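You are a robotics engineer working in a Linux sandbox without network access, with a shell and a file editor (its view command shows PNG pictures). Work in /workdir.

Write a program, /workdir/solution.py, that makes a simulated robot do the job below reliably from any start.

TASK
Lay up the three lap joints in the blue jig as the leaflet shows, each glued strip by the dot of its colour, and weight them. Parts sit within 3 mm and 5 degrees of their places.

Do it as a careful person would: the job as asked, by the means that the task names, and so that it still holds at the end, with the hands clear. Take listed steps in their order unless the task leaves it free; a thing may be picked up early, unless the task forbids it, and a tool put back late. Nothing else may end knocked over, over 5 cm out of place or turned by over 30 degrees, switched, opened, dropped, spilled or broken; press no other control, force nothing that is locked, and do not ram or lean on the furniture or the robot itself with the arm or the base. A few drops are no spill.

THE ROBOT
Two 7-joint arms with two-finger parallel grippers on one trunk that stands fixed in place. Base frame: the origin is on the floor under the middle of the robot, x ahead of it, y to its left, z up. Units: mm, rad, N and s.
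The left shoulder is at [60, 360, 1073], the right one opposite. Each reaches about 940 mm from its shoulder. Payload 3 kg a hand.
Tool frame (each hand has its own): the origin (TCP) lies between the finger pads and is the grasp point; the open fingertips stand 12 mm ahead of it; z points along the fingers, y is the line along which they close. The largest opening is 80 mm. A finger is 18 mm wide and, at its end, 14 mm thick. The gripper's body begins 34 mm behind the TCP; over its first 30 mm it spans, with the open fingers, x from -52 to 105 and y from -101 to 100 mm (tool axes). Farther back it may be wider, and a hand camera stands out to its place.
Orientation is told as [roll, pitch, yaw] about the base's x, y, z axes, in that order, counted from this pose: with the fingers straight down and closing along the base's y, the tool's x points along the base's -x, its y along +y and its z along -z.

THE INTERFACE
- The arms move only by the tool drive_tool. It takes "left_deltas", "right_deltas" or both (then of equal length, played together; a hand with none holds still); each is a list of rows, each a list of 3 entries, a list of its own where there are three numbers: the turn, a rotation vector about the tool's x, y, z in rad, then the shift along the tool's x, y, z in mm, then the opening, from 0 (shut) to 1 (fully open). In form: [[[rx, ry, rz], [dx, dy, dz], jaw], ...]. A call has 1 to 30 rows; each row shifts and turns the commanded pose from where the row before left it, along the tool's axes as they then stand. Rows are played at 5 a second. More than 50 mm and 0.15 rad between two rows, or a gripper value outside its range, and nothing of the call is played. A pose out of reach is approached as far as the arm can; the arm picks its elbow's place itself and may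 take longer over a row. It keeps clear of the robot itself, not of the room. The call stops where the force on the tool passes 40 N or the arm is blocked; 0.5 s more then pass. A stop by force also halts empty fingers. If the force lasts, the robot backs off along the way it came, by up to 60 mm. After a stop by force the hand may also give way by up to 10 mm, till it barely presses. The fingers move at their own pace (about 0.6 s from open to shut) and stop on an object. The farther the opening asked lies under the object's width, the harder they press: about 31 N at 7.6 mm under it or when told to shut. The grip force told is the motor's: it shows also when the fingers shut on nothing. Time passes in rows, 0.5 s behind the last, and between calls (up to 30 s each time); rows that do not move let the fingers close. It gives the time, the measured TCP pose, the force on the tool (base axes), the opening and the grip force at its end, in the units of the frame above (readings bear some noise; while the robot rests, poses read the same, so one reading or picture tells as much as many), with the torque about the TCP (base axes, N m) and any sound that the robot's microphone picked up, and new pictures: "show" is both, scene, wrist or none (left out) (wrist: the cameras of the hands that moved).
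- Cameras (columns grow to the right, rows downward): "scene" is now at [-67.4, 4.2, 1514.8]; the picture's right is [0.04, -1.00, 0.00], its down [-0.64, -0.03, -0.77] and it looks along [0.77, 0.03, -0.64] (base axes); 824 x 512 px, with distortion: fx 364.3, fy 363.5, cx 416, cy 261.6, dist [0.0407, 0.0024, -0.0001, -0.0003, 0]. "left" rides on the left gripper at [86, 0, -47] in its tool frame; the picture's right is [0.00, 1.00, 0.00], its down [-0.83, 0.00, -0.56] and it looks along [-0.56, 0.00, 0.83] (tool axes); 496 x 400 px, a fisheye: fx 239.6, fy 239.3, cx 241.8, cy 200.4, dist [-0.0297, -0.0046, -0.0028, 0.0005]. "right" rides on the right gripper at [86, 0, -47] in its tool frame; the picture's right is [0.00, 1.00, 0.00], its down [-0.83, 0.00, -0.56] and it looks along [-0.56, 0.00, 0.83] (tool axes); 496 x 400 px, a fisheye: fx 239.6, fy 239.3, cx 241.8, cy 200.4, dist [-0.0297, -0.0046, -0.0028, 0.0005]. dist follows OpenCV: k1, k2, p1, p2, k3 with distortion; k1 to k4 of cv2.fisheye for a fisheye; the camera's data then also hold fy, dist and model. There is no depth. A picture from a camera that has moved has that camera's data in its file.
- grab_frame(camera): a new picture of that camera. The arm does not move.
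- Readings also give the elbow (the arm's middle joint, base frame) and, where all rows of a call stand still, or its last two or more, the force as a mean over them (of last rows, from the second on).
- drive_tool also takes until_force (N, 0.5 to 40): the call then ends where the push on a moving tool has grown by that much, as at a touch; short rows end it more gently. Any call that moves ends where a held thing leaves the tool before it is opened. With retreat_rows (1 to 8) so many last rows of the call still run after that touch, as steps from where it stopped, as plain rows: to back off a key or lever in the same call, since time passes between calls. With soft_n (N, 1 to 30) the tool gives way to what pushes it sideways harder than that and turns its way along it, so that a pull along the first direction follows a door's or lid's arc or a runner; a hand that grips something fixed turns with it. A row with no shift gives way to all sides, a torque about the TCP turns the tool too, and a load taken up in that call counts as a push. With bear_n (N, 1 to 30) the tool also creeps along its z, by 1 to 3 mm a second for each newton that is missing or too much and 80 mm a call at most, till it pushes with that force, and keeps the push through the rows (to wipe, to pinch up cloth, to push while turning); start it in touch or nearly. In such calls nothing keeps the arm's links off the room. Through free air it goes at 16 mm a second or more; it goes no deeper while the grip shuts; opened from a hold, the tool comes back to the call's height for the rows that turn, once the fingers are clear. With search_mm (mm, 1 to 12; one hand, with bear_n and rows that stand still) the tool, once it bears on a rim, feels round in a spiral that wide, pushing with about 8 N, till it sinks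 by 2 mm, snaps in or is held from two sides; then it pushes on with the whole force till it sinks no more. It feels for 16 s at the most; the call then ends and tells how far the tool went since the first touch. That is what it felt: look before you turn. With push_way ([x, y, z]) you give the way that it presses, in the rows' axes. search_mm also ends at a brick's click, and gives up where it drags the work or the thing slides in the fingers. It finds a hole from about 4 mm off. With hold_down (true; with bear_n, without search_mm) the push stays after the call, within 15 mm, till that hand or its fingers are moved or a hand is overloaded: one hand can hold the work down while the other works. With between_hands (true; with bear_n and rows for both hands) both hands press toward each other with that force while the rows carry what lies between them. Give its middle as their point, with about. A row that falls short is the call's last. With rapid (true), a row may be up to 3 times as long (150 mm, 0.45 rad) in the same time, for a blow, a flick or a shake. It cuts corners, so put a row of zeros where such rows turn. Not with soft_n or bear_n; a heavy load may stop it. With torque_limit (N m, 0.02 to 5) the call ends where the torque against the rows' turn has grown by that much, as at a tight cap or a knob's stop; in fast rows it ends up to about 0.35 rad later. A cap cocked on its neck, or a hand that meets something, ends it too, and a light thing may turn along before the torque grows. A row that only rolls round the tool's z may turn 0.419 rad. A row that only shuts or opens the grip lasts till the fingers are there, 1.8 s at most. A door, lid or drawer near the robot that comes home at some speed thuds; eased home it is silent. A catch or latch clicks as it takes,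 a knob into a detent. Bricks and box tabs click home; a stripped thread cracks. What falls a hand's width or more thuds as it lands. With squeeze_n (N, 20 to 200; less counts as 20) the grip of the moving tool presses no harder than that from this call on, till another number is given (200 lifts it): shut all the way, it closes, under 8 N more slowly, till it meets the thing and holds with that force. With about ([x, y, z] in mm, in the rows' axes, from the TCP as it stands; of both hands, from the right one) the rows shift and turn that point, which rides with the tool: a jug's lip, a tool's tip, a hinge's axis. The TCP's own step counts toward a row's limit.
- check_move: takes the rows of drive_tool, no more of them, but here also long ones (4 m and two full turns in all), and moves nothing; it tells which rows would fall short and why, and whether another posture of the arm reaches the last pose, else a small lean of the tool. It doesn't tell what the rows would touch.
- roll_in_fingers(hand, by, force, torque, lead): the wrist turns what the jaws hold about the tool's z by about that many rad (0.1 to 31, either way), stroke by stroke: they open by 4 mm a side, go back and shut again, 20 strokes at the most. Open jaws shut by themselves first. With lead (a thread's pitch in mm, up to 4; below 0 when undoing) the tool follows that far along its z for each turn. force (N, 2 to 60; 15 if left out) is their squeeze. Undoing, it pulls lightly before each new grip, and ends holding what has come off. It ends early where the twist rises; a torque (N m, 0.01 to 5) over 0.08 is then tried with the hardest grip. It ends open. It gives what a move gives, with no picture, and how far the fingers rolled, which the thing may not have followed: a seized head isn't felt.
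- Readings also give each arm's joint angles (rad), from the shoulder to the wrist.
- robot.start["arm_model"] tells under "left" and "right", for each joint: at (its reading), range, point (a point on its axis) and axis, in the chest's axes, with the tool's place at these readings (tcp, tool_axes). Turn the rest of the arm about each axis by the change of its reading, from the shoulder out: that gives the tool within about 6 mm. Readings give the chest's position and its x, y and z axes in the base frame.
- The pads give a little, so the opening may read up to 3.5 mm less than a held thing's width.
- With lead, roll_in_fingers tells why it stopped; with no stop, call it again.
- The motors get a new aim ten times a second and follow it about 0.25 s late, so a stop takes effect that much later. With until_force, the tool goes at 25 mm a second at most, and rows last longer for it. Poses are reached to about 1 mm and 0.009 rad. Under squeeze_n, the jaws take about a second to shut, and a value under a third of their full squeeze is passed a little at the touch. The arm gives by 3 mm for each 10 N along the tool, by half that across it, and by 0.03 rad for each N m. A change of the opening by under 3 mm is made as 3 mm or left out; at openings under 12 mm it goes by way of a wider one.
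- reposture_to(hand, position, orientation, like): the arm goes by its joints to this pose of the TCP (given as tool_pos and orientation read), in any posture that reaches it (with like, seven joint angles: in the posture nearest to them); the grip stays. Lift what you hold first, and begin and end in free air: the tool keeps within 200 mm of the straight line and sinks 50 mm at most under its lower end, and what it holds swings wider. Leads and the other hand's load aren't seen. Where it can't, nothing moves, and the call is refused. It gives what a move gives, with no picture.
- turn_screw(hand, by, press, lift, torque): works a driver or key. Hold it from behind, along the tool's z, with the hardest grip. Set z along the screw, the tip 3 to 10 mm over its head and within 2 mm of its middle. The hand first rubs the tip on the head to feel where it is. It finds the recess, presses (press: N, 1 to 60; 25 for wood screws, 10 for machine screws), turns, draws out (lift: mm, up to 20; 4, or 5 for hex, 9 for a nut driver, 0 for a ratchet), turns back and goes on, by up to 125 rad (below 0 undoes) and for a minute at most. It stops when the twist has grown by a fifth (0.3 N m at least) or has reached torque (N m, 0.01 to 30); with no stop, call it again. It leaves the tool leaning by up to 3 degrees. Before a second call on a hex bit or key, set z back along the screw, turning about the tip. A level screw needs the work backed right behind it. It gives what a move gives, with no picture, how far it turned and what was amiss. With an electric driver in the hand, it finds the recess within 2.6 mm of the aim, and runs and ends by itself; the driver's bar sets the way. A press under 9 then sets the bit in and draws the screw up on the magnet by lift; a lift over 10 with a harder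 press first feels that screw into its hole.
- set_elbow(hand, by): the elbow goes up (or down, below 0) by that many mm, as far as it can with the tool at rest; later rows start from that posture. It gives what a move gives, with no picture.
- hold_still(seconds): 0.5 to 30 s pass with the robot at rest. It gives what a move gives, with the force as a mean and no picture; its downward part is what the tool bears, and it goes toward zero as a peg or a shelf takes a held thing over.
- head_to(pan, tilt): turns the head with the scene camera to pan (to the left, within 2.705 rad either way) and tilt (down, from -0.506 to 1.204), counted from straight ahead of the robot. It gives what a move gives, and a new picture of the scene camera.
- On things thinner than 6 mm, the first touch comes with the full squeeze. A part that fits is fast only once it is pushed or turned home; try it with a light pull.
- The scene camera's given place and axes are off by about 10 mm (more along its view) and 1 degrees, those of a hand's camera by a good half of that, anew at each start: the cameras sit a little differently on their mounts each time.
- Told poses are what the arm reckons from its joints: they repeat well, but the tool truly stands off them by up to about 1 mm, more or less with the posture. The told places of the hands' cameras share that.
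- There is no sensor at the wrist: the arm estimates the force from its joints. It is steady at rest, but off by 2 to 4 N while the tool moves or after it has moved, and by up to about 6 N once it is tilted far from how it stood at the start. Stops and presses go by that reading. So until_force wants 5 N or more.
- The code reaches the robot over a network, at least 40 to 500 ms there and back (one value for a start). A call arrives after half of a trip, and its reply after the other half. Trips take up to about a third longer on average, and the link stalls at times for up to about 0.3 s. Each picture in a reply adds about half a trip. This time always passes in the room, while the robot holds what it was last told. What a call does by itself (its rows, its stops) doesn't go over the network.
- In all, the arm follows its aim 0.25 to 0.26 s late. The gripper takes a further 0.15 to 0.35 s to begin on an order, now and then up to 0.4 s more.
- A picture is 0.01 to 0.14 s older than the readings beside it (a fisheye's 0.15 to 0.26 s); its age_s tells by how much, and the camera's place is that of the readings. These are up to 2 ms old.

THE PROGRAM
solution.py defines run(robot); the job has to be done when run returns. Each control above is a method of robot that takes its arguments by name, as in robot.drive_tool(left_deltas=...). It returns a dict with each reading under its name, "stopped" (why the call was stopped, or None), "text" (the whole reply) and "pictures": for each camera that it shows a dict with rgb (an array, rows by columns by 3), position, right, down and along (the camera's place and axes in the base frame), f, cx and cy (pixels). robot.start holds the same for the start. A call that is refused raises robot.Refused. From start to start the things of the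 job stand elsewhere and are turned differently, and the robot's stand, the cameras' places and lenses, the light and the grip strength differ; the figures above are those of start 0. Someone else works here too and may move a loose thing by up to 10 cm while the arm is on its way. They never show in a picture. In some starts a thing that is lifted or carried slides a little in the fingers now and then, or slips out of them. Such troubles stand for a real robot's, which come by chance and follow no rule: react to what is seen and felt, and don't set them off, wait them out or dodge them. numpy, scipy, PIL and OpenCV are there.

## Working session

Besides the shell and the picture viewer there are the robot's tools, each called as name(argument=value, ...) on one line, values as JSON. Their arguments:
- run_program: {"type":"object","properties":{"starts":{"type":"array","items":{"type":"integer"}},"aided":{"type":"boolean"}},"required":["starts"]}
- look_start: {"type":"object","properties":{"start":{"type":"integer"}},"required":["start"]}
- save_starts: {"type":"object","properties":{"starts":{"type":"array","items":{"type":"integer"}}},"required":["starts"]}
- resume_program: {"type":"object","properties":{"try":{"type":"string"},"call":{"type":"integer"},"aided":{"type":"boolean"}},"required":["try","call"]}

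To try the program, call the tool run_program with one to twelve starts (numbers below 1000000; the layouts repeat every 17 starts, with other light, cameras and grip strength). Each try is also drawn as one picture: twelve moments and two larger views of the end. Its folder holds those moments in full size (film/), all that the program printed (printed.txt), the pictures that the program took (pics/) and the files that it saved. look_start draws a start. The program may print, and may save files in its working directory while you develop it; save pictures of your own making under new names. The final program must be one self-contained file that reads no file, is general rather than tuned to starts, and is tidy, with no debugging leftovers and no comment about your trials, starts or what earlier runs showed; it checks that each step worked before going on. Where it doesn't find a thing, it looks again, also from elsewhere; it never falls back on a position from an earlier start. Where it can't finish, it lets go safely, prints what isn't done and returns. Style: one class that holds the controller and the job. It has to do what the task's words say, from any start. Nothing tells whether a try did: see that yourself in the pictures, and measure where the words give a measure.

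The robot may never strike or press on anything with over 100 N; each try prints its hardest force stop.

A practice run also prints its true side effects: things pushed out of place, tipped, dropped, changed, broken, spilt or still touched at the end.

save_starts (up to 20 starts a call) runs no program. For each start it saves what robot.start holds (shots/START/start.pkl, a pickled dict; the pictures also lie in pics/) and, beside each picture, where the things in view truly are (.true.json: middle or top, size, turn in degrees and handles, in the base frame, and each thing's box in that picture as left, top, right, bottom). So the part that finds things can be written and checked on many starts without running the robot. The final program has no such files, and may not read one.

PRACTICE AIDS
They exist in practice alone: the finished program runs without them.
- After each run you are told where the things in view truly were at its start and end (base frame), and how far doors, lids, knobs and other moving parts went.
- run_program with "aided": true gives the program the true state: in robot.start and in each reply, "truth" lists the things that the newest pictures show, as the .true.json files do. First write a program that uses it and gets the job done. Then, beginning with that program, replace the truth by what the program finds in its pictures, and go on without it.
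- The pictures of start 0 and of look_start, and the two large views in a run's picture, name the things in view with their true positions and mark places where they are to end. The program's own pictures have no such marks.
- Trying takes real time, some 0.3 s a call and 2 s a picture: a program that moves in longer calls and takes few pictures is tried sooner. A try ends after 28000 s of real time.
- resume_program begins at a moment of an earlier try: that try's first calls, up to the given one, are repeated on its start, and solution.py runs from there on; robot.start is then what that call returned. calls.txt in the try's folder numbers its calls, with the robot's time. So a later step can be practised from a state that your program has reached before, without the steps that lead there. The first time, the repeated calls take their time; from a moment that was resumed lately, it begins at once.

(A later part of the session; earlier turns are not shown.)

```bash
cd /workdir; cat src/60_job.py; cat src/00_head.py
```

```text
    # ------------------------------------------------------------------ taking a part

    def refind(self, part, views):
        """Correct a loose part's pose from closer pictures. Tells whether it may still be where it was."""
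        looks, lean = self.looks(part.kind, part.pose), 0.004 if part.level else 0.04
        screens = self.clutter([other for other in self.laid() + self.loose if other is not part])
        if self.samples(views[-1], looks, part.pose, screens)[-1].mean() < 0.35:
            return True
        start = self.best_of(looks, self.around(part.pose, x=(3, 1), y=(3, 1)), views[-1:], screens)
        fit = self.fit(looks, start, views, (3, 3, 0.8, lean, lean, 0.05), screens)
        if fit.support < 0.62 or gap(fit.pose, part.pose) > 6:
            self.missed.append(part.pose)
            return False
        part.pose = levelled(fit.pose) if part.level else fit.pose
        self.settle(part)
        return True

    def holding(self):
        """Whether the fingers are shut on something as wide as the load."""
        return -5 < self.reply[self.hand + "_width"] - 2 * SHAPES[self.load.kind].b < 2.5

    def take(self, plan):
        """Pick a part up as planned. Tells whether the fingers have closed on it."""
        part = plan.part
        self.use(plan.hand)

        def grasp():
            return part.pose @ pose(yaw=plan.take_spin) @ plan.grip

        if not self.travel(raised(grasp(), 45), 2 * SHAPES[part.kind].b + JAW_PLAY):
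            return False
        views = [self.look()]
        if not (self.refind(part, views) and self.nudge(raised(grasp(), 22), step=10, until_force=10)
                and self.refind(part, views + [self.look()])):
            return False
        self.nudge(raised(grasp(), 11), step=6, until_force=8)
        # For a shallow grip, the fingertips feel for what the part lies on.
        shallow = apply(plan.grip, [(9, 0, 12), (-9, 0, 12)])[:, 2].min() > -4.5
        free = self.nudge(raised(grasp(), -4 * shallow), step=2, until_force=7)
        if not free and self.tool[2, 3] - grasp()[2, 3] > 2.5:
            return False
        self.set_opening(0.0)
        # The fingers centre the part between them and square it, but do not move it along their pads.
        held = inverse(plan.grip)
        held[[0, 2], 3] = apply(inverse(self.tool), part.pose[:3, 3])[[0, 2]]
        self.load = Record(kind=part.kind, gripped=held, held=held, source=self.tool @ held)
        if not self.holding():
            self.let_go()
            return False
        self.loose = [other for other in self.loose if other is not part]
        return True

    def drag(self, plan):
        """Press the shut fingertips on a part and draw it along. Gives the place where it should then lie."""
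        self.use(plan.hand)
        if self.travel(raised(plan.press, 40), 0.0) and self.nudge(raised(plan.press, 14), step=8, until_force=8):
            self.lower(22, step=2, force=6)
            self.drive([self.aim[self.hand] + [*plan.shift, 0, 0, 0]], 4, bear_n=5, until_force=15)
        self.rise(30, step=8)
        self.failed_grasps.append(self.fingertips(plan.press))
        self.loose = [other for other in self.loose if other is not plan.part]
        return plan.part.pose[:2, 3] + plan.shift[:2]

    def let_go(self):
        """Open the fingers just enough, and draw them up."""
        self.set_opening(2 * SHAPES[self.load.kind].b + JAW_PLAY)
        self.load = None
        self.rise(40, step=8)

    def see_load(self, view):
        """Measure how the part lies in the fingers, where it may have slid. Tells whether it is still there."""
        if not self.holding():
            return False
        looks = "bare weight" if self.load.kind == "weight" else self.load.kind
        expected = view.tool @ self.load.gripped
        spread = (0.3, 0.4, 0.4, 0.006, 0.008, 0.001) if looks == "disc" else (1, 0.6, 0.6, 0.015, 0.025, 0.015)
        fit = max((self.fit(looks, view.tool @ start, [view], spread) for start in (self.load.gripped, self.load.held)),
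                  key=lambda fit: fit.support - 0.02 * np.linalg.norm(fit.pose[:3, 3] - expected[:3, 3]))
        if fit.support < 0.85:
            pivot = pose(z=np.clip(self.load.gripped[2, 3], 0, 12))
            along = 4 if SHAPES[self.load.kind].round else 16
            slides = [view.tool @ slide @ inverse(pivot) @ self.load.gripped
                      for slide in self.around(pivot, x=(along, 1), z=(20, 1), pitch=(0.48, 0.04))]
            slid = self.fit(looks, self.best_of(looks, slides, [view]), [view], (2, 0.6, 2, 0.06, 0.06, 0.015))
            if slid.support > max(fit.support + 0.12, 0.6):
                fit, self.load.gripped = slid, inverse(view.tool) @ slid.pose
        if fit.support > 0.4:
            self.load.held = inverse(view.tool) @ fit.pose
        return True

    def set_aside(self):
        """Set the part in the hand down on a free stand, where it comes to lie level. Gives the place."""
        kind = self.load.kind
        self.carry(self.tool)
        self.see_load(self.look())
        grip = self.upright(kind, inverse(self.load.held))
        cost, stand, spin = self.best_spot(self.hand, kind, self.free_stands(kind), grip, self.hand_cloud(kind),
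                                           [self.ground(margin) for margin in MARGINS])
        tool = stand @ pose(yaw=spin) @ grip if cost < np.inf else self.load.source @ inverse(self.load.held)
        above = 40 if kind == "weight" else 12
        if self.carry(raised(tool, above + 5)):
            self.nudge(raised(tool, above), step=10, until_force=8)
        if self.holding():
            self.lower(self.tool[2, 3] - tool[2, 3] + 20, step=2)
        self.let_go()
        return tool[:2, 3]

    # ------------------------------------------------------------------ placing a part

    def screens(self, view, but=None):
        """What may hide the jig in a picture: the posts, the parts that are laid and the one in the hand."""
        post = np.array([-5.0, -5.0, -PLATE_DROP]), np.array([5.0, 5.0, POST_SHOULDER - 1])
        screens = [(self.jig @ pose(0, y), *post) for y in (POST_Y, -POST_Y)]
        screens += [self.screen(part.kind, part.pose) for part in self.laid() if part.kind != but]
        if self.load:
            screens.append(self.screen(self.load.kind, view.tool @ self.load.held))
        return screens

    def see_jig(self, view):
        """Correct the jig's pose from a close picture. Tells whether it was seen."""
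        fit = self.fit("close jig", self.jig, [view], (1.5, 1.5, 0.7, 0.004, 0.004, 0.008), self.screens(view))
        if fit.support > 0.62:
            self.jig = levelled(fit.pose)
        return fit.support > 0.62

    def seek_jig(self):
        """Look for the jig from higher up, as it is not where it was."""
        known = self.jig
        for yaw, back in ((0, 40), (0.6, 0), (-0.6, 80)):
            view = self.look_at(known[:3, 3], yaw, 0, back, 190)
            spotted = self.spot_jig(view, known[:2, 3], 640)
            self.jig = known if spotted is None else spotted @ pose(yaw=np.pi * (spotted[:3, 0] @ known[:3, 0] < 0))
            near = self.around(self.jig, x=(15, 1.5), y=(15, 1.5), yaw=(0.08, 0.02))
            self.jig = self.best_of("jig", near, [view], self.screens(view))
            if self.see_jig(view):
                return
        raise RuntimeError("the jig was not found again")

    def seat_pose(self, seat, view):
        """Where the part belongs: by the jig, but for a weight by its hole in the bar."""
        goal = self.jig @ seat.place
        if seat.kind == "weight":
            bar = next(part.pose for part in self.laid() if part.kind == "bar")
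            fit = self.fit("bar", bar, [view], (0.6, 0.6, 0.4, 0.004, 0.004, 0.006), self.screens(view, but="bar"))
            if fit.support > 0.6:
                holes = apply(fit.pose, [(x, 0, 0) for x, _ in SHAPES["bar"].holes])
                goal[:2, 3] = min(holes[:, :2], key=lambda hole: np.linalg.norm(hole - goal[:2, 3]))
        return goal

    @staticmethod
    def offsets(kind, frame, goal):
        """How far a part's underside lies from where it would at the goal: at its middle, or near both ends."""
        shape = SHAPES[kind]
        points = [(x, 0, -shape.height) for x in ((0,) if shape.round else (12 - shape.a, shape.a - 12))]
        return apply(frame, points) - apply(goal, points)

    def heights(self, goal):
        return self.offsets(self.load.kind, self.tool @ self.load.held, goal)[:, 2]

    def misfit(self, kind, frame, goal):
        return np.linalg.norm(self.offsets(kind, frame, goal)[:, :2], axis=1).max()

    def workable(self, goal):
        """Whether the hand can bring the part to the goal, as it holds it now."""
        tool = goal @ inverse(self.load.held)
        spare, twist = self.reach(self.hand, tool)
        return (spare > LEAST_SPARE - 5 and abs(twist) < TWIST_RANGE + 0.02
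                and self.clearance(self.ground(0.3), apply(tool, self.hand_cloud(self.load.kind))) > -3)

    def approach(self, seat, spin):
        return self.carry(raised(self.jig @ seat.place @ pose(yaw=spin), seat.entry + 12) @ inverse(self.load.held))

    def align(self, seat, spin, shift):
        """Bring the part just above its pins, by what the hand's camera shows. Gives its goal pose, or None."""
        for turn in range(8):
            view = self.look()
            if not self.see_load(view):
                return None
            if not self.see_jig(view):
                self.seek_jig()
                self.approach(seat, spin)
                continue
            goal, now = self.seat_pose(seat, view) @ pose(yaw=spin), view.tool @ self.load.held
            if not self.workable(goal):
                return None
            goal[:2, 3] += shift * unit(view.tool[:2, 0])
            above = self.heights(goal) - seat.entry
            if above.max() < 6 and self.misfit(seat.kind, now, goal) < 0.7 + 0.1 * turn:
                return goal
            height = seat.entry + (7 if above.max() > 15 else 3)
            self.nudge(raised(goal, height) @ inverse(self.load.held), step=8, until_force=10)
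        return None

    def sink(self, seat, goal):
        """Lower the part for as long as it slides down its pins. Tells whether it got home."""
        heights = self.heights(goal)
        while True:
            self.lower(heights.min() + 2.5, step=1.5, force=9 if seat.kind in ("bar", "weight") else 7)
            if not self.see_load(self.look()):
                return False
            before, heights = heights, self.heights(goal)
            if heights.min() < 2 and heights.max() < seat.entry - 3:
                return True
            if heights.max() > min(seat.entry, before.max()) - 1:
                return False

    def put(self, seat, spin):
        """Carry the part to its seat and lower it home. Tells whether it was let go there."""
        if not (self.holding() and self.approach(seat, spin)):
            return False
        # The camera judges least well along its view, so a part that meets a pin is tried nearer and farther.
        for shift in (0, 1.5, -1.5, 3, -3, 0):
            goal = self.align(seat, spin, shift)
            if goal is None:
                return False
            if self.sink(seat, goal):
                self.let_go()
                return True
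            self.rise(max(seat.entry + 4 - self.heights(goal).min(), 3), step=4)
        return False

    def inspect(self, seat, spin):
        """Look whether the part that was let go lies in its seat, if need be from other sides too."""
        for yaw in (None, 0.0, 0.9, -0.9):
            view = self.look() if yaw is None else self.look_at((self.jig @ seat.place)[:3, 3], yaw, 0, 10, 130)
            if not self.see_jig(view):
                self.seek_jig()
                continue
            goal = self.jig @ seat.place @ pose(yaw=spin)
            lean = 0.005 if seat.kind == "weight" else 0.02
            fit = self.fit(seat.kind, goal, [view], (2, 2, 1.5, lean, lean, 0.03))
            if fit.support > 0.6 and np.linalg.norm(self.offsets(seat.kind, fit.pose, goal), axis=1).max() < 3:
                seat.filled = True
                break
        return seat.filled

    # ------------------------------------------------------------------ the job

    def prepare(self):
        """Clear the view, measure the jig with both hands' cameras, read its dots and find the parts."""
        for self.hand in SIDE:
            self.park()
        self.jig = self.glimpse_jig()
        views = {}
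        for hand in ("right", "left"):
            self.use(hand)
            views[hand] = self.measure_jig(self.jig)
            self.scan(self.jig[:2, 3] + (0, 290 * SIDE[hand]))
        self.leaflet = self.find_leaflet(views["right"] + views["left"])
        self.seats = self.list_seats(views["left"])
        if not self.seats:
            raise RuntimeError("the colours of the jig's dots could not be read")
        self.keep(self.loose)
        for spot, turn in self.rounds():
            if any(self.lacking(seat) for seat in self.seats):
                self.scan(spot, turn)
        self.note_fixtures()

    def choose(self, seat):
        """What to do next for a seat. Stray parts come first; they may need a better grip or more room."""
        goal, parts = self.jig @ seat.place, self.parts_for(seat)
        for part in parts:
            if not self.at_home(part):
                plans = filter(None, (self.plan(part, goal), self.plan(part)))
                plan = min(plans, key=lambda plan: plan.cost + ASIDE_COST * (plan.way == "aside"), default=None)
                if not plan or (plan.cost > DRAG_COST and not part.level and part.kind != "weight"):
                    # A part that leans is better dragged flat than gripped awkwardly.
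                    plan = min(filter(None, (plan, self.plan_drag(part))), key=lambda plan: plan.cost, default=None)
                if plan:
                    return plan
        plans = [self.plan(part, goal) for part in parts if self.at_home(part)]
        if not any(plans):
            raise RuntimeError(f"no part for the {seat.name} is in sight and in reach")
        return min(filter(None, plans), key=lambda plan: plan.cost - 20 * plan.part.support)

    def attempt(self, seat, plan):
        """Carry out a plan. Unless that fills the seat, gives the places where its part is likely to be."""
        start = plan.part.pose[:2, 3]
        if plan.way == "drag":
            return [self.drag(plan)]
        if not self.take(plan):
            self.failed_grasps.append(self.fingertips(plan.part.pose @ pose(yaw=plan.take_spin) @ plan.grip))
            self.loose = [other for other in self.loose if other is not plan.part]
            return [start]
        if plan.way == "lay" and self.put(seat, plan.put_spin):
            return [] if self.inspect(seat, plan.put_spin) else [self.jig[:2, 3]]
        if self.holding():
            return [self.set_aside(), start]
        # The loss is felt some way after it happened.
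        self.load = None
        return [0.7 * self.tool[:2, 3] + 0.3 * start, start]

    def lay(self, seat):
        """Get a part into this seat, looking again and starting over where a step fails."""
        rounds, self.failed_grasps, self.missed = self.rounds(), [], []
        for _ in range(14):
            while rounds and self.lacking(seat):
                self.scan(*rounds.pop(0), seat)
            seated = any(self.apart(seat.kind, part.pose, self.jig @ seat.place) < 3 for part in self.parts_for(seat))
            if not (seated and self.inspect(seat, 0)):
                spots = self.attempt(seat, self.choose(seat))
                rounds[:0] = [(spot, turn) for turn in (0.0, -0.7) for spot in spots]
            if seat.filled:
                self.loose = self.distinct(self.loose)
                return
        raise RuntimeError(f"the {seat.name} could not be laid")

    def run(self):
        """Do the whole job, or as much of it as can be done, and end with the hands empty and clear."""
        try:
            self.prepare()
            for seat in self.seats:
                self.lay(seat)
            print("The three lap joints are laid up and weighted.")
        except (RuntimeError, np.linalg.LinAlgError, self.robot.Refused) as trouble:
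            print(f"Stopped: {trouble}.")
            print("Not done:", ", ".join(seat.name for seat in self.seats if not seat.filled) or "everything")
        if self.load and self.holding():
            self.set_aside()
        self.park()
"""Lay up three lap joints in the blue bonding jig and weight them.

The leaflet's order: glued strips on the pins by their dots, spacer discs on the far pins, plain
strips over disc and glue, the guide bar on its posts, and a weight through each hole of the bar.

Poses are 4 x 4 matrices in the base frame (mm, rad). A part's origin is the middle of its top face;
a strip's x points to its hole. The jig's origin is the middle of its rails' tops, and its x runs
along the rails, away from the dots.
"""
import itertools
from contextlib import suppress
from types import SimpleNamespace as Record

import cv2
import numpy as np
from scipy.ndimage import gaussian_filter1d, maximum_filter
from scipy.spatial.transform import Rotation

# The jig.
RAILS = (50.0, 0.0, -50.0)
RAIL_HEIGHT, PLATE_DROP = 24.0, 9.5
PIN_X, PIN_HEIGHT, DOT_X = 81.25, 11.5, -108.2
GUIDE_X, GUIDE_Y, GUIDE_HEIGHT = 22.0, 16.1, 10.1
POST_Y, POST_SHOULDER, POST_HEIGHT = 88.0, 26.0, 44.0

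# The parts: half length, half width, height, holes as (x, radius), how far below the top the fingertips may reach
# (the best first), the stands under each as (x, half length, half width), and the room kept under it on the way.
SHAPES = {
    "strip": Record(a=50.0, b=12.5, height=2.0, round=False, holes=[(37.5, 3.5)],
                    depths=(7.6, 5.4, 3.4, 1.8), stands=[(0, 35, 6)], headroom=21.0),
    "disc": Record(a=12.0, b=12.0, height=2.5, round=True, holes=[(0.0, 3.7)],
                   depths=(8.0, 5.8, 3.8, 2.3), stands=[(0, 5.5, 5.5)], headroom=10.0),
    "bar": Record(a=100.0, b=13.0, height=10.0, round=False,
                  holes=[(-88.0, 5.6), (-50.0, 6.6), (0.0, 6.6), (50.0, 6.6), (88.0, 5.6)],
                  depths=(14.0, 7.6, 4.0), stands=[(-70, 5, 11), (70, 5, 11)], headroom=14.0),
    "weight": Record(a=14.5, b=14.5, height=66.0, round=True, holes=[],
                     depths=(26.0, 20.0, 14.0, 37.0), stands=[], headroom=20.0),
}
GLUE_X, GLUE_HEIGHT, CHAMFER = -37.5, 1.3, 1.0
STRIP_COLOURS = ("green", "orange", "silver")
HEAD_HEIGHT, STEM_RADIUS = 30.0, 4.85

# What else is on the bench. The bench's own height is only a first guess, which the cameras correct.
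BOARD_HEIGHT, STAND_HEIGHT, RACK_HEIGHT = 8.0, 16.0, 46.0
LEAFLET_HALF_WIDTH, LEAFLET_HEIGHT, LEAFLET_SLOPE = 210.0, 255.0, 0.56
USUAL_BENCH = 830.0

# The share of an outline that the pictures have to bear out, for a part to count as seen and as surely seen.
SEEN, SURE = 0.75, 0.93
# How far the yellow glue stands out from a strip of each colour, at the least, as a share of its brightness.
GLUE_STEPS = {"green": 0.17, "orange": 0.085, "silver": 0.17}

# Planning: the map of heights, the margins kept round things, and the costs of shallower grips and of detours.
MAP_CORNER, MAP_SIZE, MARGINS = (250, -900), (900, 1800), (2.0, 3.3, 5.0)
DEPTH_COSTS, ASIDE_COST, DRAG_COST = (0.0, 1.5, 12.0, 30.0), 20.0, 40.0

# The robot.
SIDE = {"left": 1.0, "right": -1.0}
SHOULDER = {hand: np.array([60.0, 360.0 * side, 1073.0]) for hand, side in SIDE.items()}
ARM_LENGTH, WRIST_OFFSET, WRIST_TO_TCP = 719.4, 88.0, 207.0
TWIST_MIDDLE, TWIST_RANGE = 0.785, 2.862
PLAIN_POSTURE = [0.0, 0.3, 0.0, 1.5, 0.0, 1.3, 0.0]
AIM_STEPS = np.array([1.0, 1.0, 1.0, *np.radians([0.5, 0.5, 0.5])])
FULL_OPENING, JAW_PLAY, LEAST_SPARE = 80.0, 9.0, 5.0
DOWN = np.diag([-1.0, 1.0, -1.0, 1.0])


def pose(x=0.0, y=0.0, z=0.0, roll=0.0, pitch=0.0, yaw=0.0):
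    cr, sr, cp, sp, cy, sy = (f(a) for a in (roll, pitch, yaw) for f in (np.cos, np.sin))
    return np.array([[cy * cp, cy * sp * sr - sy * cr, cy * sp * cr + sy * sr, x],
                     [sy * cp, sy * sp * sr + cy * cr, sy * sp * cr - cy * sr, y],
                     [-sp, cp * sr, cp * cr, z],
                     [0.0, 0.0, 0.0, 1.0]])


def numbers(frame):
    """The six arguments of pose() that give this frame."""
    return np.array([*frame[:3, 3], np.arctan2(frame[2, 1], frame[2, 2]),
                     -np.arcsin(np.clip(frame[2, 0], -1, 1)), np.arctan2(frame[1, 0], frame[0, 0])])


def apply(frame, points):
    return np.asarray(points) @ frame[:3, :3].T + frame[:3, 3]


def inverse(frame):
    return np.linalg.inv(frame)


def raised(frame, by):
    return pose(z=by) @ frame


def unit(vectors):
    return vectors / np.maximum(np.linalg.norm(vectors, axis=-1, keepdims=True), 1e-9)


def wrap(angle):
    return (angle + np.pi) % (2 * np.pi) - np.pi


def line(start, end, count):
    """Points along a straight edge, each with the edge's direction."""
    start, end = np.array(start, float), np.array(end, float)
    points = start + np.outer((np.arange(count) + 0.5) / count, end - start)
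    return np.hstack([points, np.tile(unit(end - start), (count, 1))])


def arc(x, y, z, radius, count, middle=0.0, half=np.pi):
    """Points along a level arc, each with the arc's direction: anticlockwise, unless half is negative."""
    angles = middle + half * ((2 * np.arange(count) + 1) / count - 1)
    c, s, way = np.cos(angles), np.sin(angles), np.sign(half)
    return np.stack([x + radius * c, y + radius * s, z + 0 * c, -way * s, way * c, 0 * c], 1)


def oblong(y, z, a, b, along, across):
    """The two long and the two short edges of a level rectangle, running anticlockwise."""
    return ([line((s * (a - 2), y + s * b, z), (s * (2 - a), y + s * b, z), along) for s in (1, -1)]
            + [line((s * a, y + s * (2 - b), z), (s * a, y + s * (b - 2), z), across) for s in (1, -1)])


def trunk(x, y, radius, top, foot, eye, count):
    """What shows of an upright cylinder's wall from eye: its two sides and the near part of its foot."""
    distance, facing = np.hypot(eye[0] - x, eye[1] - y), np.arctan2(eye[1] - y, eye[0] - x)
    half = np.arccos(radius / max(distance, 1.2 * radius))
    sides = [(x + radius * np.cos(angle), y + radius * np.sin(angle)) for angle in (facing - half, facing + half)]
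    return ([line((*side, top), (*side, foot + 1.5), count) for side in sides]
            + [arc(x, y, foot, radius, int(3 + 0.8 * radius), facing, 0.75 * half)])


def corners(low, high):
    return np.array(list(itertools.product(*zip(low, high))), float)


def solid(frame, a, b, is_round=False, height=0.0):
    """The corners of a block, or points on a cylinder's rims, under a frame in the middle of its top."""
    rim = arc(0, 0, 0, 1, 20)[:, :3] if is_round else corners((-1, -1, 0), (1, 1, 0))[::2]
    return apply(frame, np.vstack([rim * (a, b, 0) - (0, 0, down) for down in (0, height)]))


def gap(one, other):
    """How far apart two frames' origins are, seen from above."""
    return np.linalg.norm(one[:2, 3] - other[:2, 3])


def tilt(frame):
    return np.arccos(np.clip(frame[2, 2], -1, 1))


def levelled(frame):
    return pose(*frame[:3, 3], yaw=numbers(frame)[5])
```

```bash
cd /workdir; cat src/10_init.py src/20_body.py; sed -n 185,278p src/30_vision.py; cat dev/debug.py; cat dev/off.py
```

```text
class LapJointJob:
    """Finds the jig and the parts with the cameras, and lays the parts up one by one."""

    def __init__(self, robot):
        self.robot = robot
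        self.reply = robot.start
        self.aim = {hand: self.stance(hand, self.tool_pose(robot.start, hand)) for hand in SIDE}
        self.opening = dict.fromkeys(SIDE, FULL_OPENING)
        self.hand = None
        self.gain = {}
        self.mount = {camera: np.eye(4) for camera in (*SIDE, "scene")}
        self.bench = USUAL_BENCH
        self.jig = None
        self.seats = []
        self.loose = []
        self.stands = []
        self.fixtures = []
        self.boards = []
        self.racks = []
        self.leaflet = []
        self.failed_grasps = []
        self.missed = []
        self.grips = {}
        self.load = None

    # ------------------------------------------------------------------ the arms

    @staticmethod
    def tool_pose(reply, hand):
        return pose(*reply[hand + "_tool_pos"], *reply[hand + "_orientation"]) @ DOWN

    @property
    def tool(self):
        return self.tool_pose(self.reply, self.hand)

    @staticmethod
    def hand_boxes(narrow, wide):
        """The hand as boxes in the tool frame, for openings in that range: pads, fingers, body, camera, wrist."""
        n, w = narrow / 2, wide / 2
        boxes = [((-9, n, -6), (9, w + 14, 12)), ((-9, -w - 14, -6), (9, -n, 12)),
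                 ((-12, n + 5, -34), (12, w + 24, -6)), ((-12, -w - 24, -34), (12, -n - 5, -6)),
                 ((-20, -102, -95), (20, 102, -34)), ((-24, -102, -95), (24, 102, -48)),
                 ((-52, -17, -82), (-24, 17, -42)), ((72, -15, -85), (98, 15, -45)), ((24, -15, -95), (110, 15, -58)),
                 ((-50, -50, -250), (50, 50, -95))]
        return [(np.array(low, float), np.array(high, float)) for low, high in boxes]

    @staticmethod
    def reach(hand, tool):
        """The reach that the arm has to spare at a pose, and the wrist's twist from the middle of its range."""
        x, y, z = (SHOULDER[hand] - tool[:3, 3]) @ tool[:3, :3]
        spare = ARM_LENGTH - np.hypot(z + WRIST_TO_TCP, np.hypot(x, y) - WRIST_OFFSET)
        return spare, wrap(np.arctan2(y, x) + SIDE[hand] * TWIST_MIDDLE)

    def stance(self, hand, tool):
        """A tool pose as six numbers, with the yaw counted the way that the wrist can wind."""
        values = numbers(tool @ DOWN)
        x, y = values[:2] - SHOULDER[hand][:2]
        rough = np.arctan2(y, x) + self.reach(hand, tool)[1] - SIDE[hand] * TWIST_MIDDLE
        values[5] = rough + wrap(values[5] - rough)
        return values

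    def within_reach(self, stance):
        """The stance, drawn toward the shoulder if the arm is too short for it."""
        stance = np.array(stance, float)
        for _ in range(3):
            lack = max(LEAST_SPARE - 2 - self.reach(self.hand, pose(*stance) @ DOWN)[0], 0)
            stance[:2] += lack * unit(SHOULDER[self.hand][:2] - stance[:2])
        return stance

    def path(self, stances, step):
        """Stances about a step apart that lead through these, as straight as the arm's reach allows."""
        for longest in (step, 1.2 * step + 2):
            path = [self.aim[self.hand]]
            for goal in stances:
                goal = self.within_reach(goal)
                way = goal - path[-1]
                count = int(max(np.linalg.norm(way[:3]) / longest, np.abs(way[3:]).sum() / 0.13)) + 1
                path += [self.within_reach(goal - way * k / count) for k in reversed(range(count))]
            stances = path[1:]

    def drive(self, stances, step=38.0, **options):
        """Move the working hand from stance to stance. Tells whether it got there."""
        hand, path = self.hand, self.path(stances, step)
        for first in range(0, len(path) - 1, 30):
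            some = path[first:first + 31]
            moves = [DOWN @ inverse(pose(*one)) @ pose(*other) @ DOWN for one, other in zip(some, some[1:])]
            rows = [[Rotation.from_matrix(move[:3, :3]).as_rotvec().tolist(), move[:3, 3].tolist(),
                     self.opening[hand] / FULL_OPENING] for move in moves]
            self.reply = self.robot.drive_tool(**{hand + "_deltas": rows}, **options)
            self.aim[hand] = some[-1]
            reached = self.stance(hand, self.tool)
            miss = reached - some[-1]
            astray = np.linalg.norm(miss[:3]) > 8 or np.abs(wrap(miss[3:])).max() > 0.08
            if self.reply["stopped"] or astray or "bear_n" in options:
                self.aim[hand] = reached
                return False
        return True

    def nudge(self, tool, **options):
        """Move by what lies between the measured pose and this one, in the whole steps that the arm makes."""
        way = numbers(tool @ DOWN) - numbers(self.tool @ DOWN)
        way[3:] = wrap(way[3:])
        return self.drive([self.aim[self.hand] + AIM_STEPS * np.rint(way / AIM_STEPS)], **options)

    def rise(self, by, step=15.0):
        return self.drive([self.aim[self.hand] + [0, 0, by, 0, 0, 0]], step)

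    def lower(self, by, step=3.0, force=8.0):
        """Go straight down, but only till the hand meets something. Tells whether the way was free."""
        return self.drive([self.aim[self.hand] - [0, 0, by, 0, 0, 0]], step, until_force=force)

    def safe_height(self, stance):
        """The TCP's height at which the hand and its load pass over everything."""
        points = [corners(*box) for box in self.hand_boxes(0, FULL_OPENING / 2)]
        if self.load:
            points.append(solid(*self.block(self.load.kind, self.load.held)))
        hang = stance[2] - apply(pose(*stance) @ DOWN, np.vstack(points))[:, 2].min()
        tops = [solid(*self.block(part.kind, part.pose))[:, 2].max() for part in self.laid() + self.loose]
        return max([self.bench + RACK_HEIGHT + HEAD_HEIGHT] + tops) + 10 + hang

    def travel(self, tool, opening=FULL_OPENING):
        """Go up, and across above everything, to a pose at or above this one. Empty fingers open on the way."""
        up, over = self.aim[self.hand].copy(), self.stance(self.hand, tool)
        height = max(self.safe_height(up), self.safe_height(over))
        up[2], over[2] = max(up[2], height), max(over[2], height)
        if not self.load and opening != self.opening[self.hand]:
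            self.drive([up])
            self.opening[self.hand] = opening
        arrived = self.drive([up, over], 25.0 if self.load else 38.0)
        return self.drive([over]) if not self.load and self.unwind() else arrived

    def unwind(self):
        """Put the arm back into its plain posture if its shoulder has wound toward a stop. Tells whether it had."""
        first, _, third = self.reply[self.hand + "_joint angles"][:3]
        if max(abs(first), abs(third)) < 1.5:
            return False
        place = [660.0, 360.0 * SIDE[self.hand], 1130.0]
        self.drive([[*self.aim[self.hand][:2], place[2], 0, 0, 0], [*place, 0, 0, 0]])
        with suppress(self.robot.Refused):
            self.reply = self.robot.reposture_to(hand=self.hand, position=place, orientation=[0, 0, 0],
                                                 like=PLAIN_POSTURE)
            self.aim[self.hand] = self.stance(self.hand, self.tool)
        return True

    def carry(self, tool):
        """Take the load to a pose at or above this one, in a low arc that keeps clear of everything."""
        kind, way, ground = self.load.kind, self.path([self.stance(self.hand, tool)], 18), self.ground(8)
        clouds = (self.hand_cloud(kind), 6), (apply(self.load.held, self.body(kind)), SHAPES[kind].headroom)
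        least = way[:, 2] + [max(room - self.clearance(ground, apply(pose(*stance) @ DOWN, cloud))
                                 for cloud, room in clouds) for stance in way]
        least[[0, -1]] = np.maximum(least, way[:, 2])[[0, -1]]
        least = maximum_filter(least, 3)
        way[:, 2] = np.minimum(np.maximum.accumulate(least), np.maximum.accumulate(least[::-1])[::-1])
        return self.rise(way[0, 2] - self.aim[self.hand][2], step=6) and self.drive(way[1:], 25.0)

    def set_opening(self, opening):
        self.opening[self.hand] = opening
        self.drive([self.aim[self.hand]])

    def look(self):
        self.drive([self.aim[self.hand]], show="wrist")
        return self.make_view(self.reply, self.hand)

    def park(self):
        """Take the working hand back from the bench, out of the other's way."""
        self.travel(pose(430, 480 * SIDE[self.hand], 1130) @ DOWN)

    def use(self, hand):
        if hand != self.hand:
            self.park()
            self.hand = hand

        count = len(own) // 2
        pick = np.arange(count) + count * (worth.max(1) * seen).reshape(2, count).argmax(0)
        pick = pick[seen[:count]]
        return Record(own=own[pick], at=(at + offset[:, None] * across)[pick], across=across[pick],
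                      offset=offset[pick], good=good[pick], run=run[pick])

    def misses(self, view, found, frame, eye=None):
        away = self.project(view, apply(frame, found.own), eye) - found.at
        return (away * found.across).sum(1)[found.good]

    @staticmethod
    def solve(errors, values, spread, scale):
        """Robust least squares, with each value drawn to zero as its spread says."""
        for _ in range(4):
            now = errors(values)
            rates = np.stack([errors(values + step) - now for step in np.eye(len(values)) * 1e-4], 1) * 1e4
            trusted = rates.T / (1 + (now / scale) ** 2)
            values = values - np.linalg.solve(trusted @ rates + np.diag(spread ** -2.0),
                                              trusted @ now + values / spread ** 2)
        return values

    def fit(self, kind, frame, views, spread, screens=(), reaches=(4, 2.5, 2)):
        """Pull an outline onto the pictures' edges. Gives its pose and how well it is borne out."""
        values = np.zeros(6)
        for reach in reaches:
            found = [self.edges(view, kind, frame @ pose(*values), reach, screens) for view in views]
            values = self.solve(
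                lambda v: np.concatenate([self.misses(view, f, frame @ pose(*v)) for view, f in zip(views, found)]),
                values, np.maximum(spread, 1e-5), reach / 4)
        frame = frame @ pose(*values)
        found = [self.edges(view, kind, frame, 2, screens) for view in views]
        hit = np.concatenate([f.good & (np.abs(f.offset) < 1.3) for f in found])
        run = np.concatenate([f.run for f in found])
        shares = {int(r): hit[run == r].mean() for r in np.unique(run) if (run == r).sum() >= 4}
        return Record(pose=frame, shares=shares, support=np.mean(list(shares.values())) if len(hit) >= 20 else 0.0)

    def best_of(self, kind, frames, views, screens=(), blur=1.2):
        """Of poses near the first one, that whose outline lies best on the pictures' edges."""
        frames = np.array(frames)
        scores = np.zeros(len(frames))
        for view in views:
            own, _, along, run, seen = self.samples(view, kind, frames[0], screens)
            if not seen.any():
                continue
            own, along, run = own[seen], along[seen], run[seen]
            if blur not in view.slopes:
                view.slopes[blur] = self.slopes(view.image, blur)
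            for first in range(0, len(frames), 2000):
                some = frames[first:first + 2000]
                at = self.project(view, own @ some[:, :3, :3].transpose(0, 2, 1) + some[:, None, :3, 3])
                worth = self.edge_worth(self.pixels(view.slopes[blur], at), *along.T)
                scores[first:first + 2000] += worth @ np.bincount(run)[run] ** -0.5
        return frames[scores.argmax()]

    def climb(self, kind, frame, views, spread, screens=()):
        """Shift and tilt a pose by ever smaller random steps, keeping those that fit the pictures better."""
        chance = np.random.default_rng(0)
        pivot = pose(z=-min(SHAPES[kind.split()[-1]].height, HEAD_HEIGHT) / 2)
        for share, blur in ((1, 2), (1, 2), (0.6, 2), (0.6, 1.2), (0.35, 1.2), (0.2, 1.2)):
            steps = chance.normal(size=(900, 6)) * (chance.random((900, 6)) < 0.6) * spread * share
            moves = pivot @ np.array([np.eye(4)] + [pose(*step) for step in steps]) @ inverse(pivot)
            frame = self.best_of(kind, frame @ moves, views, screens, blur)
        return frame

    @staticmethod
    def around(frame, **ranges):
        """The frame itself, then a grid of poses about it; each range is (how far, step)."""
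        axes = [np.arange(-far, far + step / 2, step) for far, step in ranges.values()]
        return [frame] + [frame @ pose(**dict(zip(ranges, values))) for values in itertools.product(*axes)]

    def sweep(self, kind, view, middle, rest, count):
        """Where a picture looks most like the outline of a part that has the height and lean of the pose rest."""
        step = 1.5
        image, seen, places = self.from_above(view, middle, rest[2, 3], 480, step)
        slopes = self.slopes(image, 0.9)
        worth = [np.where(seen, self.edge_worth(slopes, np.cos(a), np.sin(a)), 0.2).astype(np.float32)
                 for a in np.arange(24) * np.pi / 24]
        runs = [run[::2] for run, _ in self.outline(kind, 1e6 * rest[2, :3])]
        table = (np.vstack(runs).reshape(-1, 3) @ rest[:3, :3].T).reshape(-1, 6)
        share = np.concatenate([np.full(len(run), len(run) ** -0.5, np.float32) for run in runs])
        rim, n = int(np.abs(table[:, :2]).max() / step) + 4, len(image)
        worth = [np.pad(w, rim) for w in worth]
        yaws = {"strip": range(0, 360, 3), "bar": range(0, 180, 2), "bare weight": range(0, 360, 5)}.get(kind, [0])
        best, best_yaw = np.zeros((n, n), np.float32), np.zeros((n, n))
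        for yaw in np.radians(yaws):
            shifts = np.rint(apply(pose(yaw=yaw), table[:, :3])[:, :2] / step).astype(int) + rim
            ways = np.rint((np.arctan2(table[:, 4], table[:, 3]) + yaw) * 24 / np.pi).astype(int) % 24
            score = sum(s * worth[way][j:j + n, i:i + n] for (i, j), way, s in zip(shifts, ways, share))
            best_yaw[score > best] = yaw
            best = np.maximum(best, score)
        tops = np.argwhere((best == maximum_filter(best, 15)) & (best > 0.33 * share.sum()) & seen)
        tops = sorted(map(tuple, tops), key=lambda cell: -best[cell])[:count]
        return [pose(*places[cell][:2], yaw=best_yaw[cell]) @ rest for cell in tops]



# ---- practice-only logging
import time as _time, pickle as _pickle, traceback as _tb
np.set_printoptions(precision=2, suppress=True, linewidth=200)
import builtins as _b
_log = open('log.txt', 'w')
def print(*a):
    _b.print(*a, file=_log, flush=True)
    if not str(a[0]).startswith((' ', '==')): _b.print(*a)
def _n(f):
    v = numbers(f); return '[%.2f %.2f %.2f | %.1f %.1f %.1f]' % (*v[:3], *np.degrees(v[3:]))
class Debug(LapJointJob):
    count = 0; calls = 0; quiet = False; last_view = None; marks = []
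    def drive(self, stances, step=38.0, **o):
        ok = super().drive(stances, step, **o)
        h = self.hand; r = self.reply; m = numbers(self.tool @ DOWN) - self.aim[h]; m[3:] = wrap(m[3:]) * 1000
        if not o.get('show'):
            print(f"   t{r['time_s']:.1f} {h[0]} {_n(self.tool @ DOWN)} miss {m.round(1)} F {r[h + '_ft_force']} w {r[h + '_width']} sp {self.reach(h, self.tool)[0]:.0f} q {np.array(r[h + '_joint angles'])}",
                  '' if ok else 'NOT THERE ' + str(r['stopped'])[:110] + (' REACH' if 'out of reach' in r['text'] else ''),
                  ' '.join(l for l in r['text'].split('\n') if 'sound' in l.lower() or 'heard' in l.lower()))
        return ok
    def flush(self):
        v = self.last_view
        if v is None: return
        im = cv2.resize(np.clip(v.image, 0, 255).astype(np.uint8), None, fx=2, fy=2, interpolation=cv2.INTER_CUBIC)
        for kind, fr, scr in self.marks:
            f = self.edges(v, kind, fr, 2, scr); at = self.project(v, apply(fr, f.own))
            for p, g in zip(at, f.good & (np.abs(f.offset) < 1.3)):
                cv2.circle(im, (int((p[0] + .5) * 2), int((p[1] + .5) * 2)), 1, (0, 255, 0) if g else (255, 0, 255), -1)
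        cv2.putText(im, str(self.count), (8, 30), 0, 1, (255, 255, 0), 2)
        cv2.imwrite(f'v{self.count:03d}.jpg', im[..., ::-1])
        d = dict(vars(v)); d['image'] = None; d['slopes'] = {}
        _pickle.dump(dict(view=d, gain=self.gain, marks=self.marks, state=self.state, truth=self.truth), open(f'v{self.count:03d}.pkl', 'wb'))
        self.last_view = None
    def look(self):
        self.flush(); v = super().look(); self.count += 1; self.last_view = v; self.marks = []
        self.state = _pickle.dumps({k: x for k, x in vars(self).items() if k in ('aim', 'opening', 'hand', 'gain', 'mount', 'bench', 'jig', 'seats', 'loose', 'load', 'stands', 'fixtures', 'leaflet', 'failed_grasps', 'missed', 'boards', 'racks')}); self.truth = self.reply.get('truth')
        if self.reply.get('truth') and self.load:
            T = [t for t in self.reply['truth'] if self.load.kind in t['name'].split()[-1]]
            if T:
                t = min(T, key=lambda t: np.linalg.norm(np.array(t['centre']) - v.tool[:3, 3])); print('      truth', t['name'], t['centre'], t['yaw'], t['tilt'], t['foot_top_z'])
        return v
    def fit(self, kind, frame, views, spread, screens=(), reaches=(4, 2.5, 2)):
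        f = super().fit(kind, frame, views, spread, screens, reaches)
        if not self.quiet:
            self.marks.append((kind, f.pose, screens))
            print(f"    v{self.count} fit {kind} {_n(f.pose)} d {_n(inverse(frame) @ f.pose)} sup {f.support:.2f}", np.array(list(f.shares.values())).round(1) if 'jig' not in kind else len(f.shares))
        return f
    def scan(self, spot, turn=0.0, seat=None):
        self.quiet = True; t = _time.process_time(); super().scan(spot, turn, seat); self.quiet = False
        print('  detect', spot, 'v%d' % self.count, '%.1fs' % (_time.process_time() - t), 'lacking', [s.name for s in self.seats if self.lacking(s)])
        for p in self.loose:
            if not self.at_home(p): print('     ', p.kind, p.colour, p.glued, _n(p.pose), 'sup %.2f' % p.support, p.level)
            self.marks.append((self.looks(p.kind, p.pose), p.pose, ()))
    def find_leaflet(self, views):
        r = super().find_leaflet(views); print('  leaflet', _n(r[0][0] @ pose(-50)) if r else None); return r
    def plan(self, part, goal=None):
        t = _time.process_time(); r = super().plan(part, goal); t = _time.process_time() - t
        if t > 3 or not r: print('   %splan' % ('' if r else '!!no '), 'aside' if goal is None else 'direct', '%.1fs' % t)
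        return r
    def drag(self, plan):
        print('  DRAG', plan.shift.round(), plan.hand, _n(plan.press @ DOWN), 'part', _n(plan.part.pose)); return super().drag(plan)
    def sink(self, seat, goal):
        r = super().sink(seat, goal); print(f'      sunk {r} {self.heights(goal).min():.1f} {self.heights(goal).max():.1f}'); return r
    def workable(self, goal):
        r = super().workable(goal)
        if not r: print('   !!unworkable')
        return r
    def see_load(self, view):
        g = self.load.gripped; r = super().see_load(view)
        if g is not self.load.gripped: print(f'   !!slid v{self.count}', _n(inverse(g) @ self.load.gripped))
        if not r: print(f'   !!load not seen v{self.count} holding', self.holding())
        return r
    def unwind(self):
        r = super().unwind()
        if r: print('   !!unwound', self.reply[self.hand + '_joint angles'])
        return r
    def set_aside(self):
        print('   !!set aside'); return super().set_aside()
    def seek_jig(self):
        print('   !!seek jig'); return super().seek_jig()
    def inspect(self, seat, spin):
        r = super().inspect(seat, spin); k, f, _ = self.marks[-1]
        if k == seat.kind: print('      lies', np.linalg.norm(self.offsets(k, f, self.jig @ seat.place @ pose(yaw=spin)), axis=1).max().round(1))
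        if not r: print('   !!inspect failed')
        return r
    def match_jig(self, view, guess):
        self.quiet = True; f = super().match_jig(view, guess); self.quiet = False
        self.marks.append(('jig', f.pose, ())); print(f'    v{self.count} match', _n(f.pose), '%.2f' % f.support); return f
    def calibrate(self, *a):
        r = super().calibrate(*a); print('  calibrated', _n(r[0]), 'res %.2f' % r[2], _n(r[1])); return r
    def lay(self, seat):
        print('== LAY', seat.name); return super().lay(seat)
    def take(self, plan):
        print('  TAKE', plan.hand if plan.way == 'lay' else plan.hand + 'aside', 'cost %.1f' % plan.cost, 'grip', _n(plan.grip @ DOWN), 'spins', round(np.degrees(plan.take_spin)), round(np.degrees(plan.put_spin)), 'part', _n(plan.part.pose))
        r = super().take(plan); print('  taken' if r else '  TAKE FAILED'); return r
    def misfit(self, kind, frame, goal):
        m = super().misfit(kind, frame, goal); print('      misfit %.2f' % m, _n(inverse(goal) @ frame)); return m


def run(robot):
    job = Debug(robot)
    try:
        job.run()
    except Exception:
        print(_tb.format_exc())
    job.flush()
import sys,pickle,time,glob; sys.path.insert(0,'/workdir/dev')
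exec(''.join(open(f).read() for f in sorted(glob.glob('/workdir/src/[0-8]*.py'))))
from lay import layout
np.set_printoptions(precision=2,suppress=True,linewidth=170)
def job():
    return LapJointJob(Record(start=pickle.load(open('/workdir/shots/0/start.pkl','rb'))))
def reply(l):
    h=l['hand']; r={'pictures':{h:l['pic']}}
    if h!='scene': r.update({h+'_tool_pos':l['pos'],h+'_orientation':l['ori'],h+'_width':l['w']})
    return r
def draw(j,v,items,scale=2):
    im=cv2.resize(np.clip(v.image,0,255).astype(np.uint8),None,fx=scale,fy=scale,interpolation=cv2.INTER_CUBIC)
    for it in items:
        kind,fr=it[:2]; scr=it[2] if len(it)>2 else ()
        f=j.edges(v,kind,fr,2,scr)
        at=j.project(v,apply(fr,f.own))
        for p,g in zip(at,f.good&(np.abs(f.offset)<1.3)):
            cv2.circle(im,(int((p[0]+.5)*scale),int((p[1]+.5)*scale)),1,(0,255,0) if g else (255,0,255),-1)
    return im
def save(ims,name='dev/a.png',cols=2):
    while len(ims)%cols: ims=ims+[np.zeros_like(ims[0])]
    cv2.imwrite(name,np.vstack([np.hstack(ims[i:i+cols]) for i in range(0,len(ims),cols)])[...,::-1])
def loadv(run,k):
    d=pickle.load(open(f'/workdir/runs/{run}/v{k:03d}.pkl','rb')); j=job(); vars(j).update(pickle.loads(d['state']))
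    j.boards=[f for f in j.fixtures if f[0][2,3]<j.bench+9]; j.racks=[f for f in j.fixtures if f[0][2,3]>j.bench+40]
    v=Record(**d['view']); v.slopes={}; j.truth=d.get('truth'); v.image=np.asarray(v.lens['rgb'],np.float32)*d['gain'][v.camera]
    return j,v,d['marks']
def N(f):
    v=numbers(f); return '[%.2f %.2f %.2f | %.1f %.1f %.1f]'%(*v[:3],*np.degrees(v[3:]))
```

```bash
cd /workdir; ls runs | sed 's/_start.*//' | sort | uniq -c; grep -H '!!slid' runs/0{1[4-9],2[0-9]}_*/log.txt | cut -c1-150 | head -100
```

```text
      1 002
      1 003
      1 004
      1 005
      1 006
     10 007
      1 008
      1 009
      1 010
      6 011
      4 012
     10 013
      3 014
      4 015
      3 016
      5 017
      4 018
     10 019
      4 020
      1 021
      3 022
      1 023
      1 024
      5 025
      4 026
     12 027
     12 028
runs/014_start12/log.txt:   !!slid v90 [1.42 0.13 0.03 | 0.2 0.3 0.0]
runs/014_start13/log.txt:   !!slid v50 [13.70 0.22 -3.60 | -1.2 -8.3 0.0]
runs/014_start13/log.txt:   !!slid v53 [-9.16 0.16 5.36 | -0.8 -19.2 -0.5]
runs/014_start13/log.txt:   !!slid v54 [-1.26 -0.03 0.76 | -0.2 -22.1 -0.9]
runs/014_start13/log.txt:   !!slid v66 [0.58 0.19 1.08 | -3.5 2.8 0.7]
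runs/014_start13/log.txt:   !!slid v84 [-0.03 0.77 -0.42 | 0.1 -0.3 -0.0]
runs/016_start0/log.txt:   !!slid v42 [-0.63 0.24 2.25 | -2.0 -8.1 -0.6]
runs/016_start6/log.txt:   !!slid v92 [1.82 -0.10 -1.98 | 0.5 0.6 0.1]
runs/017_start55/log.txt:   !!slid v29 [0.37 -0.05 -3.91 | -0.2 -7.2 0.1]
runs/018_start3/log.txt:   !!slid v148 [2.36 0.32 0.04 | 0.3 5.7 -0.0]
runs/018_start3/log.txt:   !!slid v167 [-1.25 -0.21 -0.49 | -0.3 -4.1 0.0]
runs/018_start8/log.txt:   !!slid v172 [1.83 0.47 -0.11 | 0.6 -0.1 -0.1]
runs/018_start9/log.txt:   !!slid v21 [2.22 -0.65 -2.27 | 0.4 -3.7 -0.6]
runs/018_start9/log.txt:   !!slid v98 [0.98 -0.29 -1.02 | 0.3 -4.2 0.3]
runs/018_start9/log.txt:   !!slid v125 [1.59 0.35 -1.12 | 0.6 -0.3 -0.0]
runs/018_start9/log.txt:   !!slid v151 [-0.39 0.97 -18.75 | -0.4 1.8 0.0]
runs/019_start101/log.txt:   !!slid v55 [0.44 -0.11 -1.65 | 1.7 -4.1 0.1]
runs/019_start103/log.txt:   !!slid v74 [2.20 0.46 -1.54 | -0.4 -0.2 -0.0]
runs/019_start107/log.txt:   !!slid v27 [-10.93 -0.70 -4.19 | -3.0 -12.8 -0.1]
runs/019_start108/log.txt:   !!slid v47 [4.05 0.64 -0.37 | 2.5 -1.9 -0.0]
runs/019_start109/log.txt:   !!slid v15 [-0.24 0.39 -1.87 | -0.8 -4.6 -0.2]
runs/019_start109/log.txt:   !!slid v72 [0.36 -0.10 -3.10 | 0.9 0.0 -0.1]
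runs/020_start2/log.txt:   !!slid v20 [-0.62 -0.09 0.45 | 0.6 -0.1 -0.1]
runs/020_start3/log.txt:   !!slid v34 [0.06 0.15 -0.41 | 0.6 -1.9 0.2]
runs/020_start4/log.txt:   !!slid v51 [-1.61 -0.66 4.99 | -0.6 -6.5 -0.3]
runs/020_start4/log.txt:   !!slid v98 [0.51 0.29 -2.26 | 1.8 -2.6 0.1]
runs/020_start4/log.txt:   !!slid v112 [-0.12 0.56 -1.53 | 0.5 0.3 0.4]
runs/022_start111/log.txt:   !!slid v33 [7.24 -0.22 -4.18 | 3.4 -15.8 -0.5]
runs/022_start111/log.txt:   !!slid v38 [-6.09 0.16 -1.46 | -1.7 -4.6 1.0]
runs/022_start111/log.txt:   !!slid v90 [-1.21 0.23 -19.37 | 0.2 1.4 -0.0]
runs/025_start13/log.txt:   !!slid v56 [3.05 -0.01 -1.23 | 1.5 -8.4 -0.0]
runs/025_start13/log.txt:   !!slid v58 [-1.52 0.56 2.24 | -0.4 8.4 -0.3]
runs/025_start13/log.txt:   !!slid v63 [-1.17 0.15 1.26 | 0.9 -5.3 -0.0]
runs/025_start5/log.txt:   !!slid v55 [-1.63 0.06 3.35 | 0.5 -1.3 -0.0]
runs/025_start5/log.txt:   !!slid v56 [2.51 0.44 -3.29 | -2.1 -1.6 -0.1]
runs/026_start15/log.txt:   !!slid v34 [-12.22 0.91 -3.38 | 6.7 -17.9 -5.5]
runs/026_start15/log.txt:   !!slid v157 [2.67 -0.27 5.07 | -0.5 8.3 0.3]
runs/026_start15/log.txt:   !!slid v158 [0.28 0.63 0.03 | 0.7 -0.4 0.2]
runs/026_start15/log.txt:   !!slid v163 [12.78 -0.24 5.00 | 0.7 6.8 -0.2]
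runs/026_start15/log.txt:   !!slid v164 [-0.44 0.23 -0.32 | -0.2 1.9 -0.1]
runs/026_start15/log.txt:   !!slid v166 [11.49 0.12 3.30 | 0.1 8.9 -0.0]
runs/026_start16/log.txt:   !!slid v158 [-0.50 -0.00 -0.40 | -0.2 -2.2 -0.0]
runs/028_start115/log.txt:   !!slid v85 [-0.26 -0.04 0.10 | -1.0 -1.5 0.0]
runs/028_start125/log.txt:   !!slid v91 [0.67 0.65 -18.94 | -0.4 1.8 0.0]
runs/028_start125/log.txt:   !!slid v97 [0.83 0.39 -10.96 | 0.1 1.8 0.0]
runs/028_start129/log.txt:   !!slid v36 [-4.10 0.83 19.47 | 0.5 13.5 -0.7]
runs/028_start129/log.txt:   !!slid v83 [-0.21 0.10 -3.84 | -2.5 -0.1 -0.4]
runs/028_start130/log.txt:   !!slid v83 [2.15 -0.30 -0.35 | 0.0 0.0 0.0]
runs/028_start132/log.txt:   !!slid v54 [0.57 1.02 -10.08 | 2.2 -15.7 -0.9]
```

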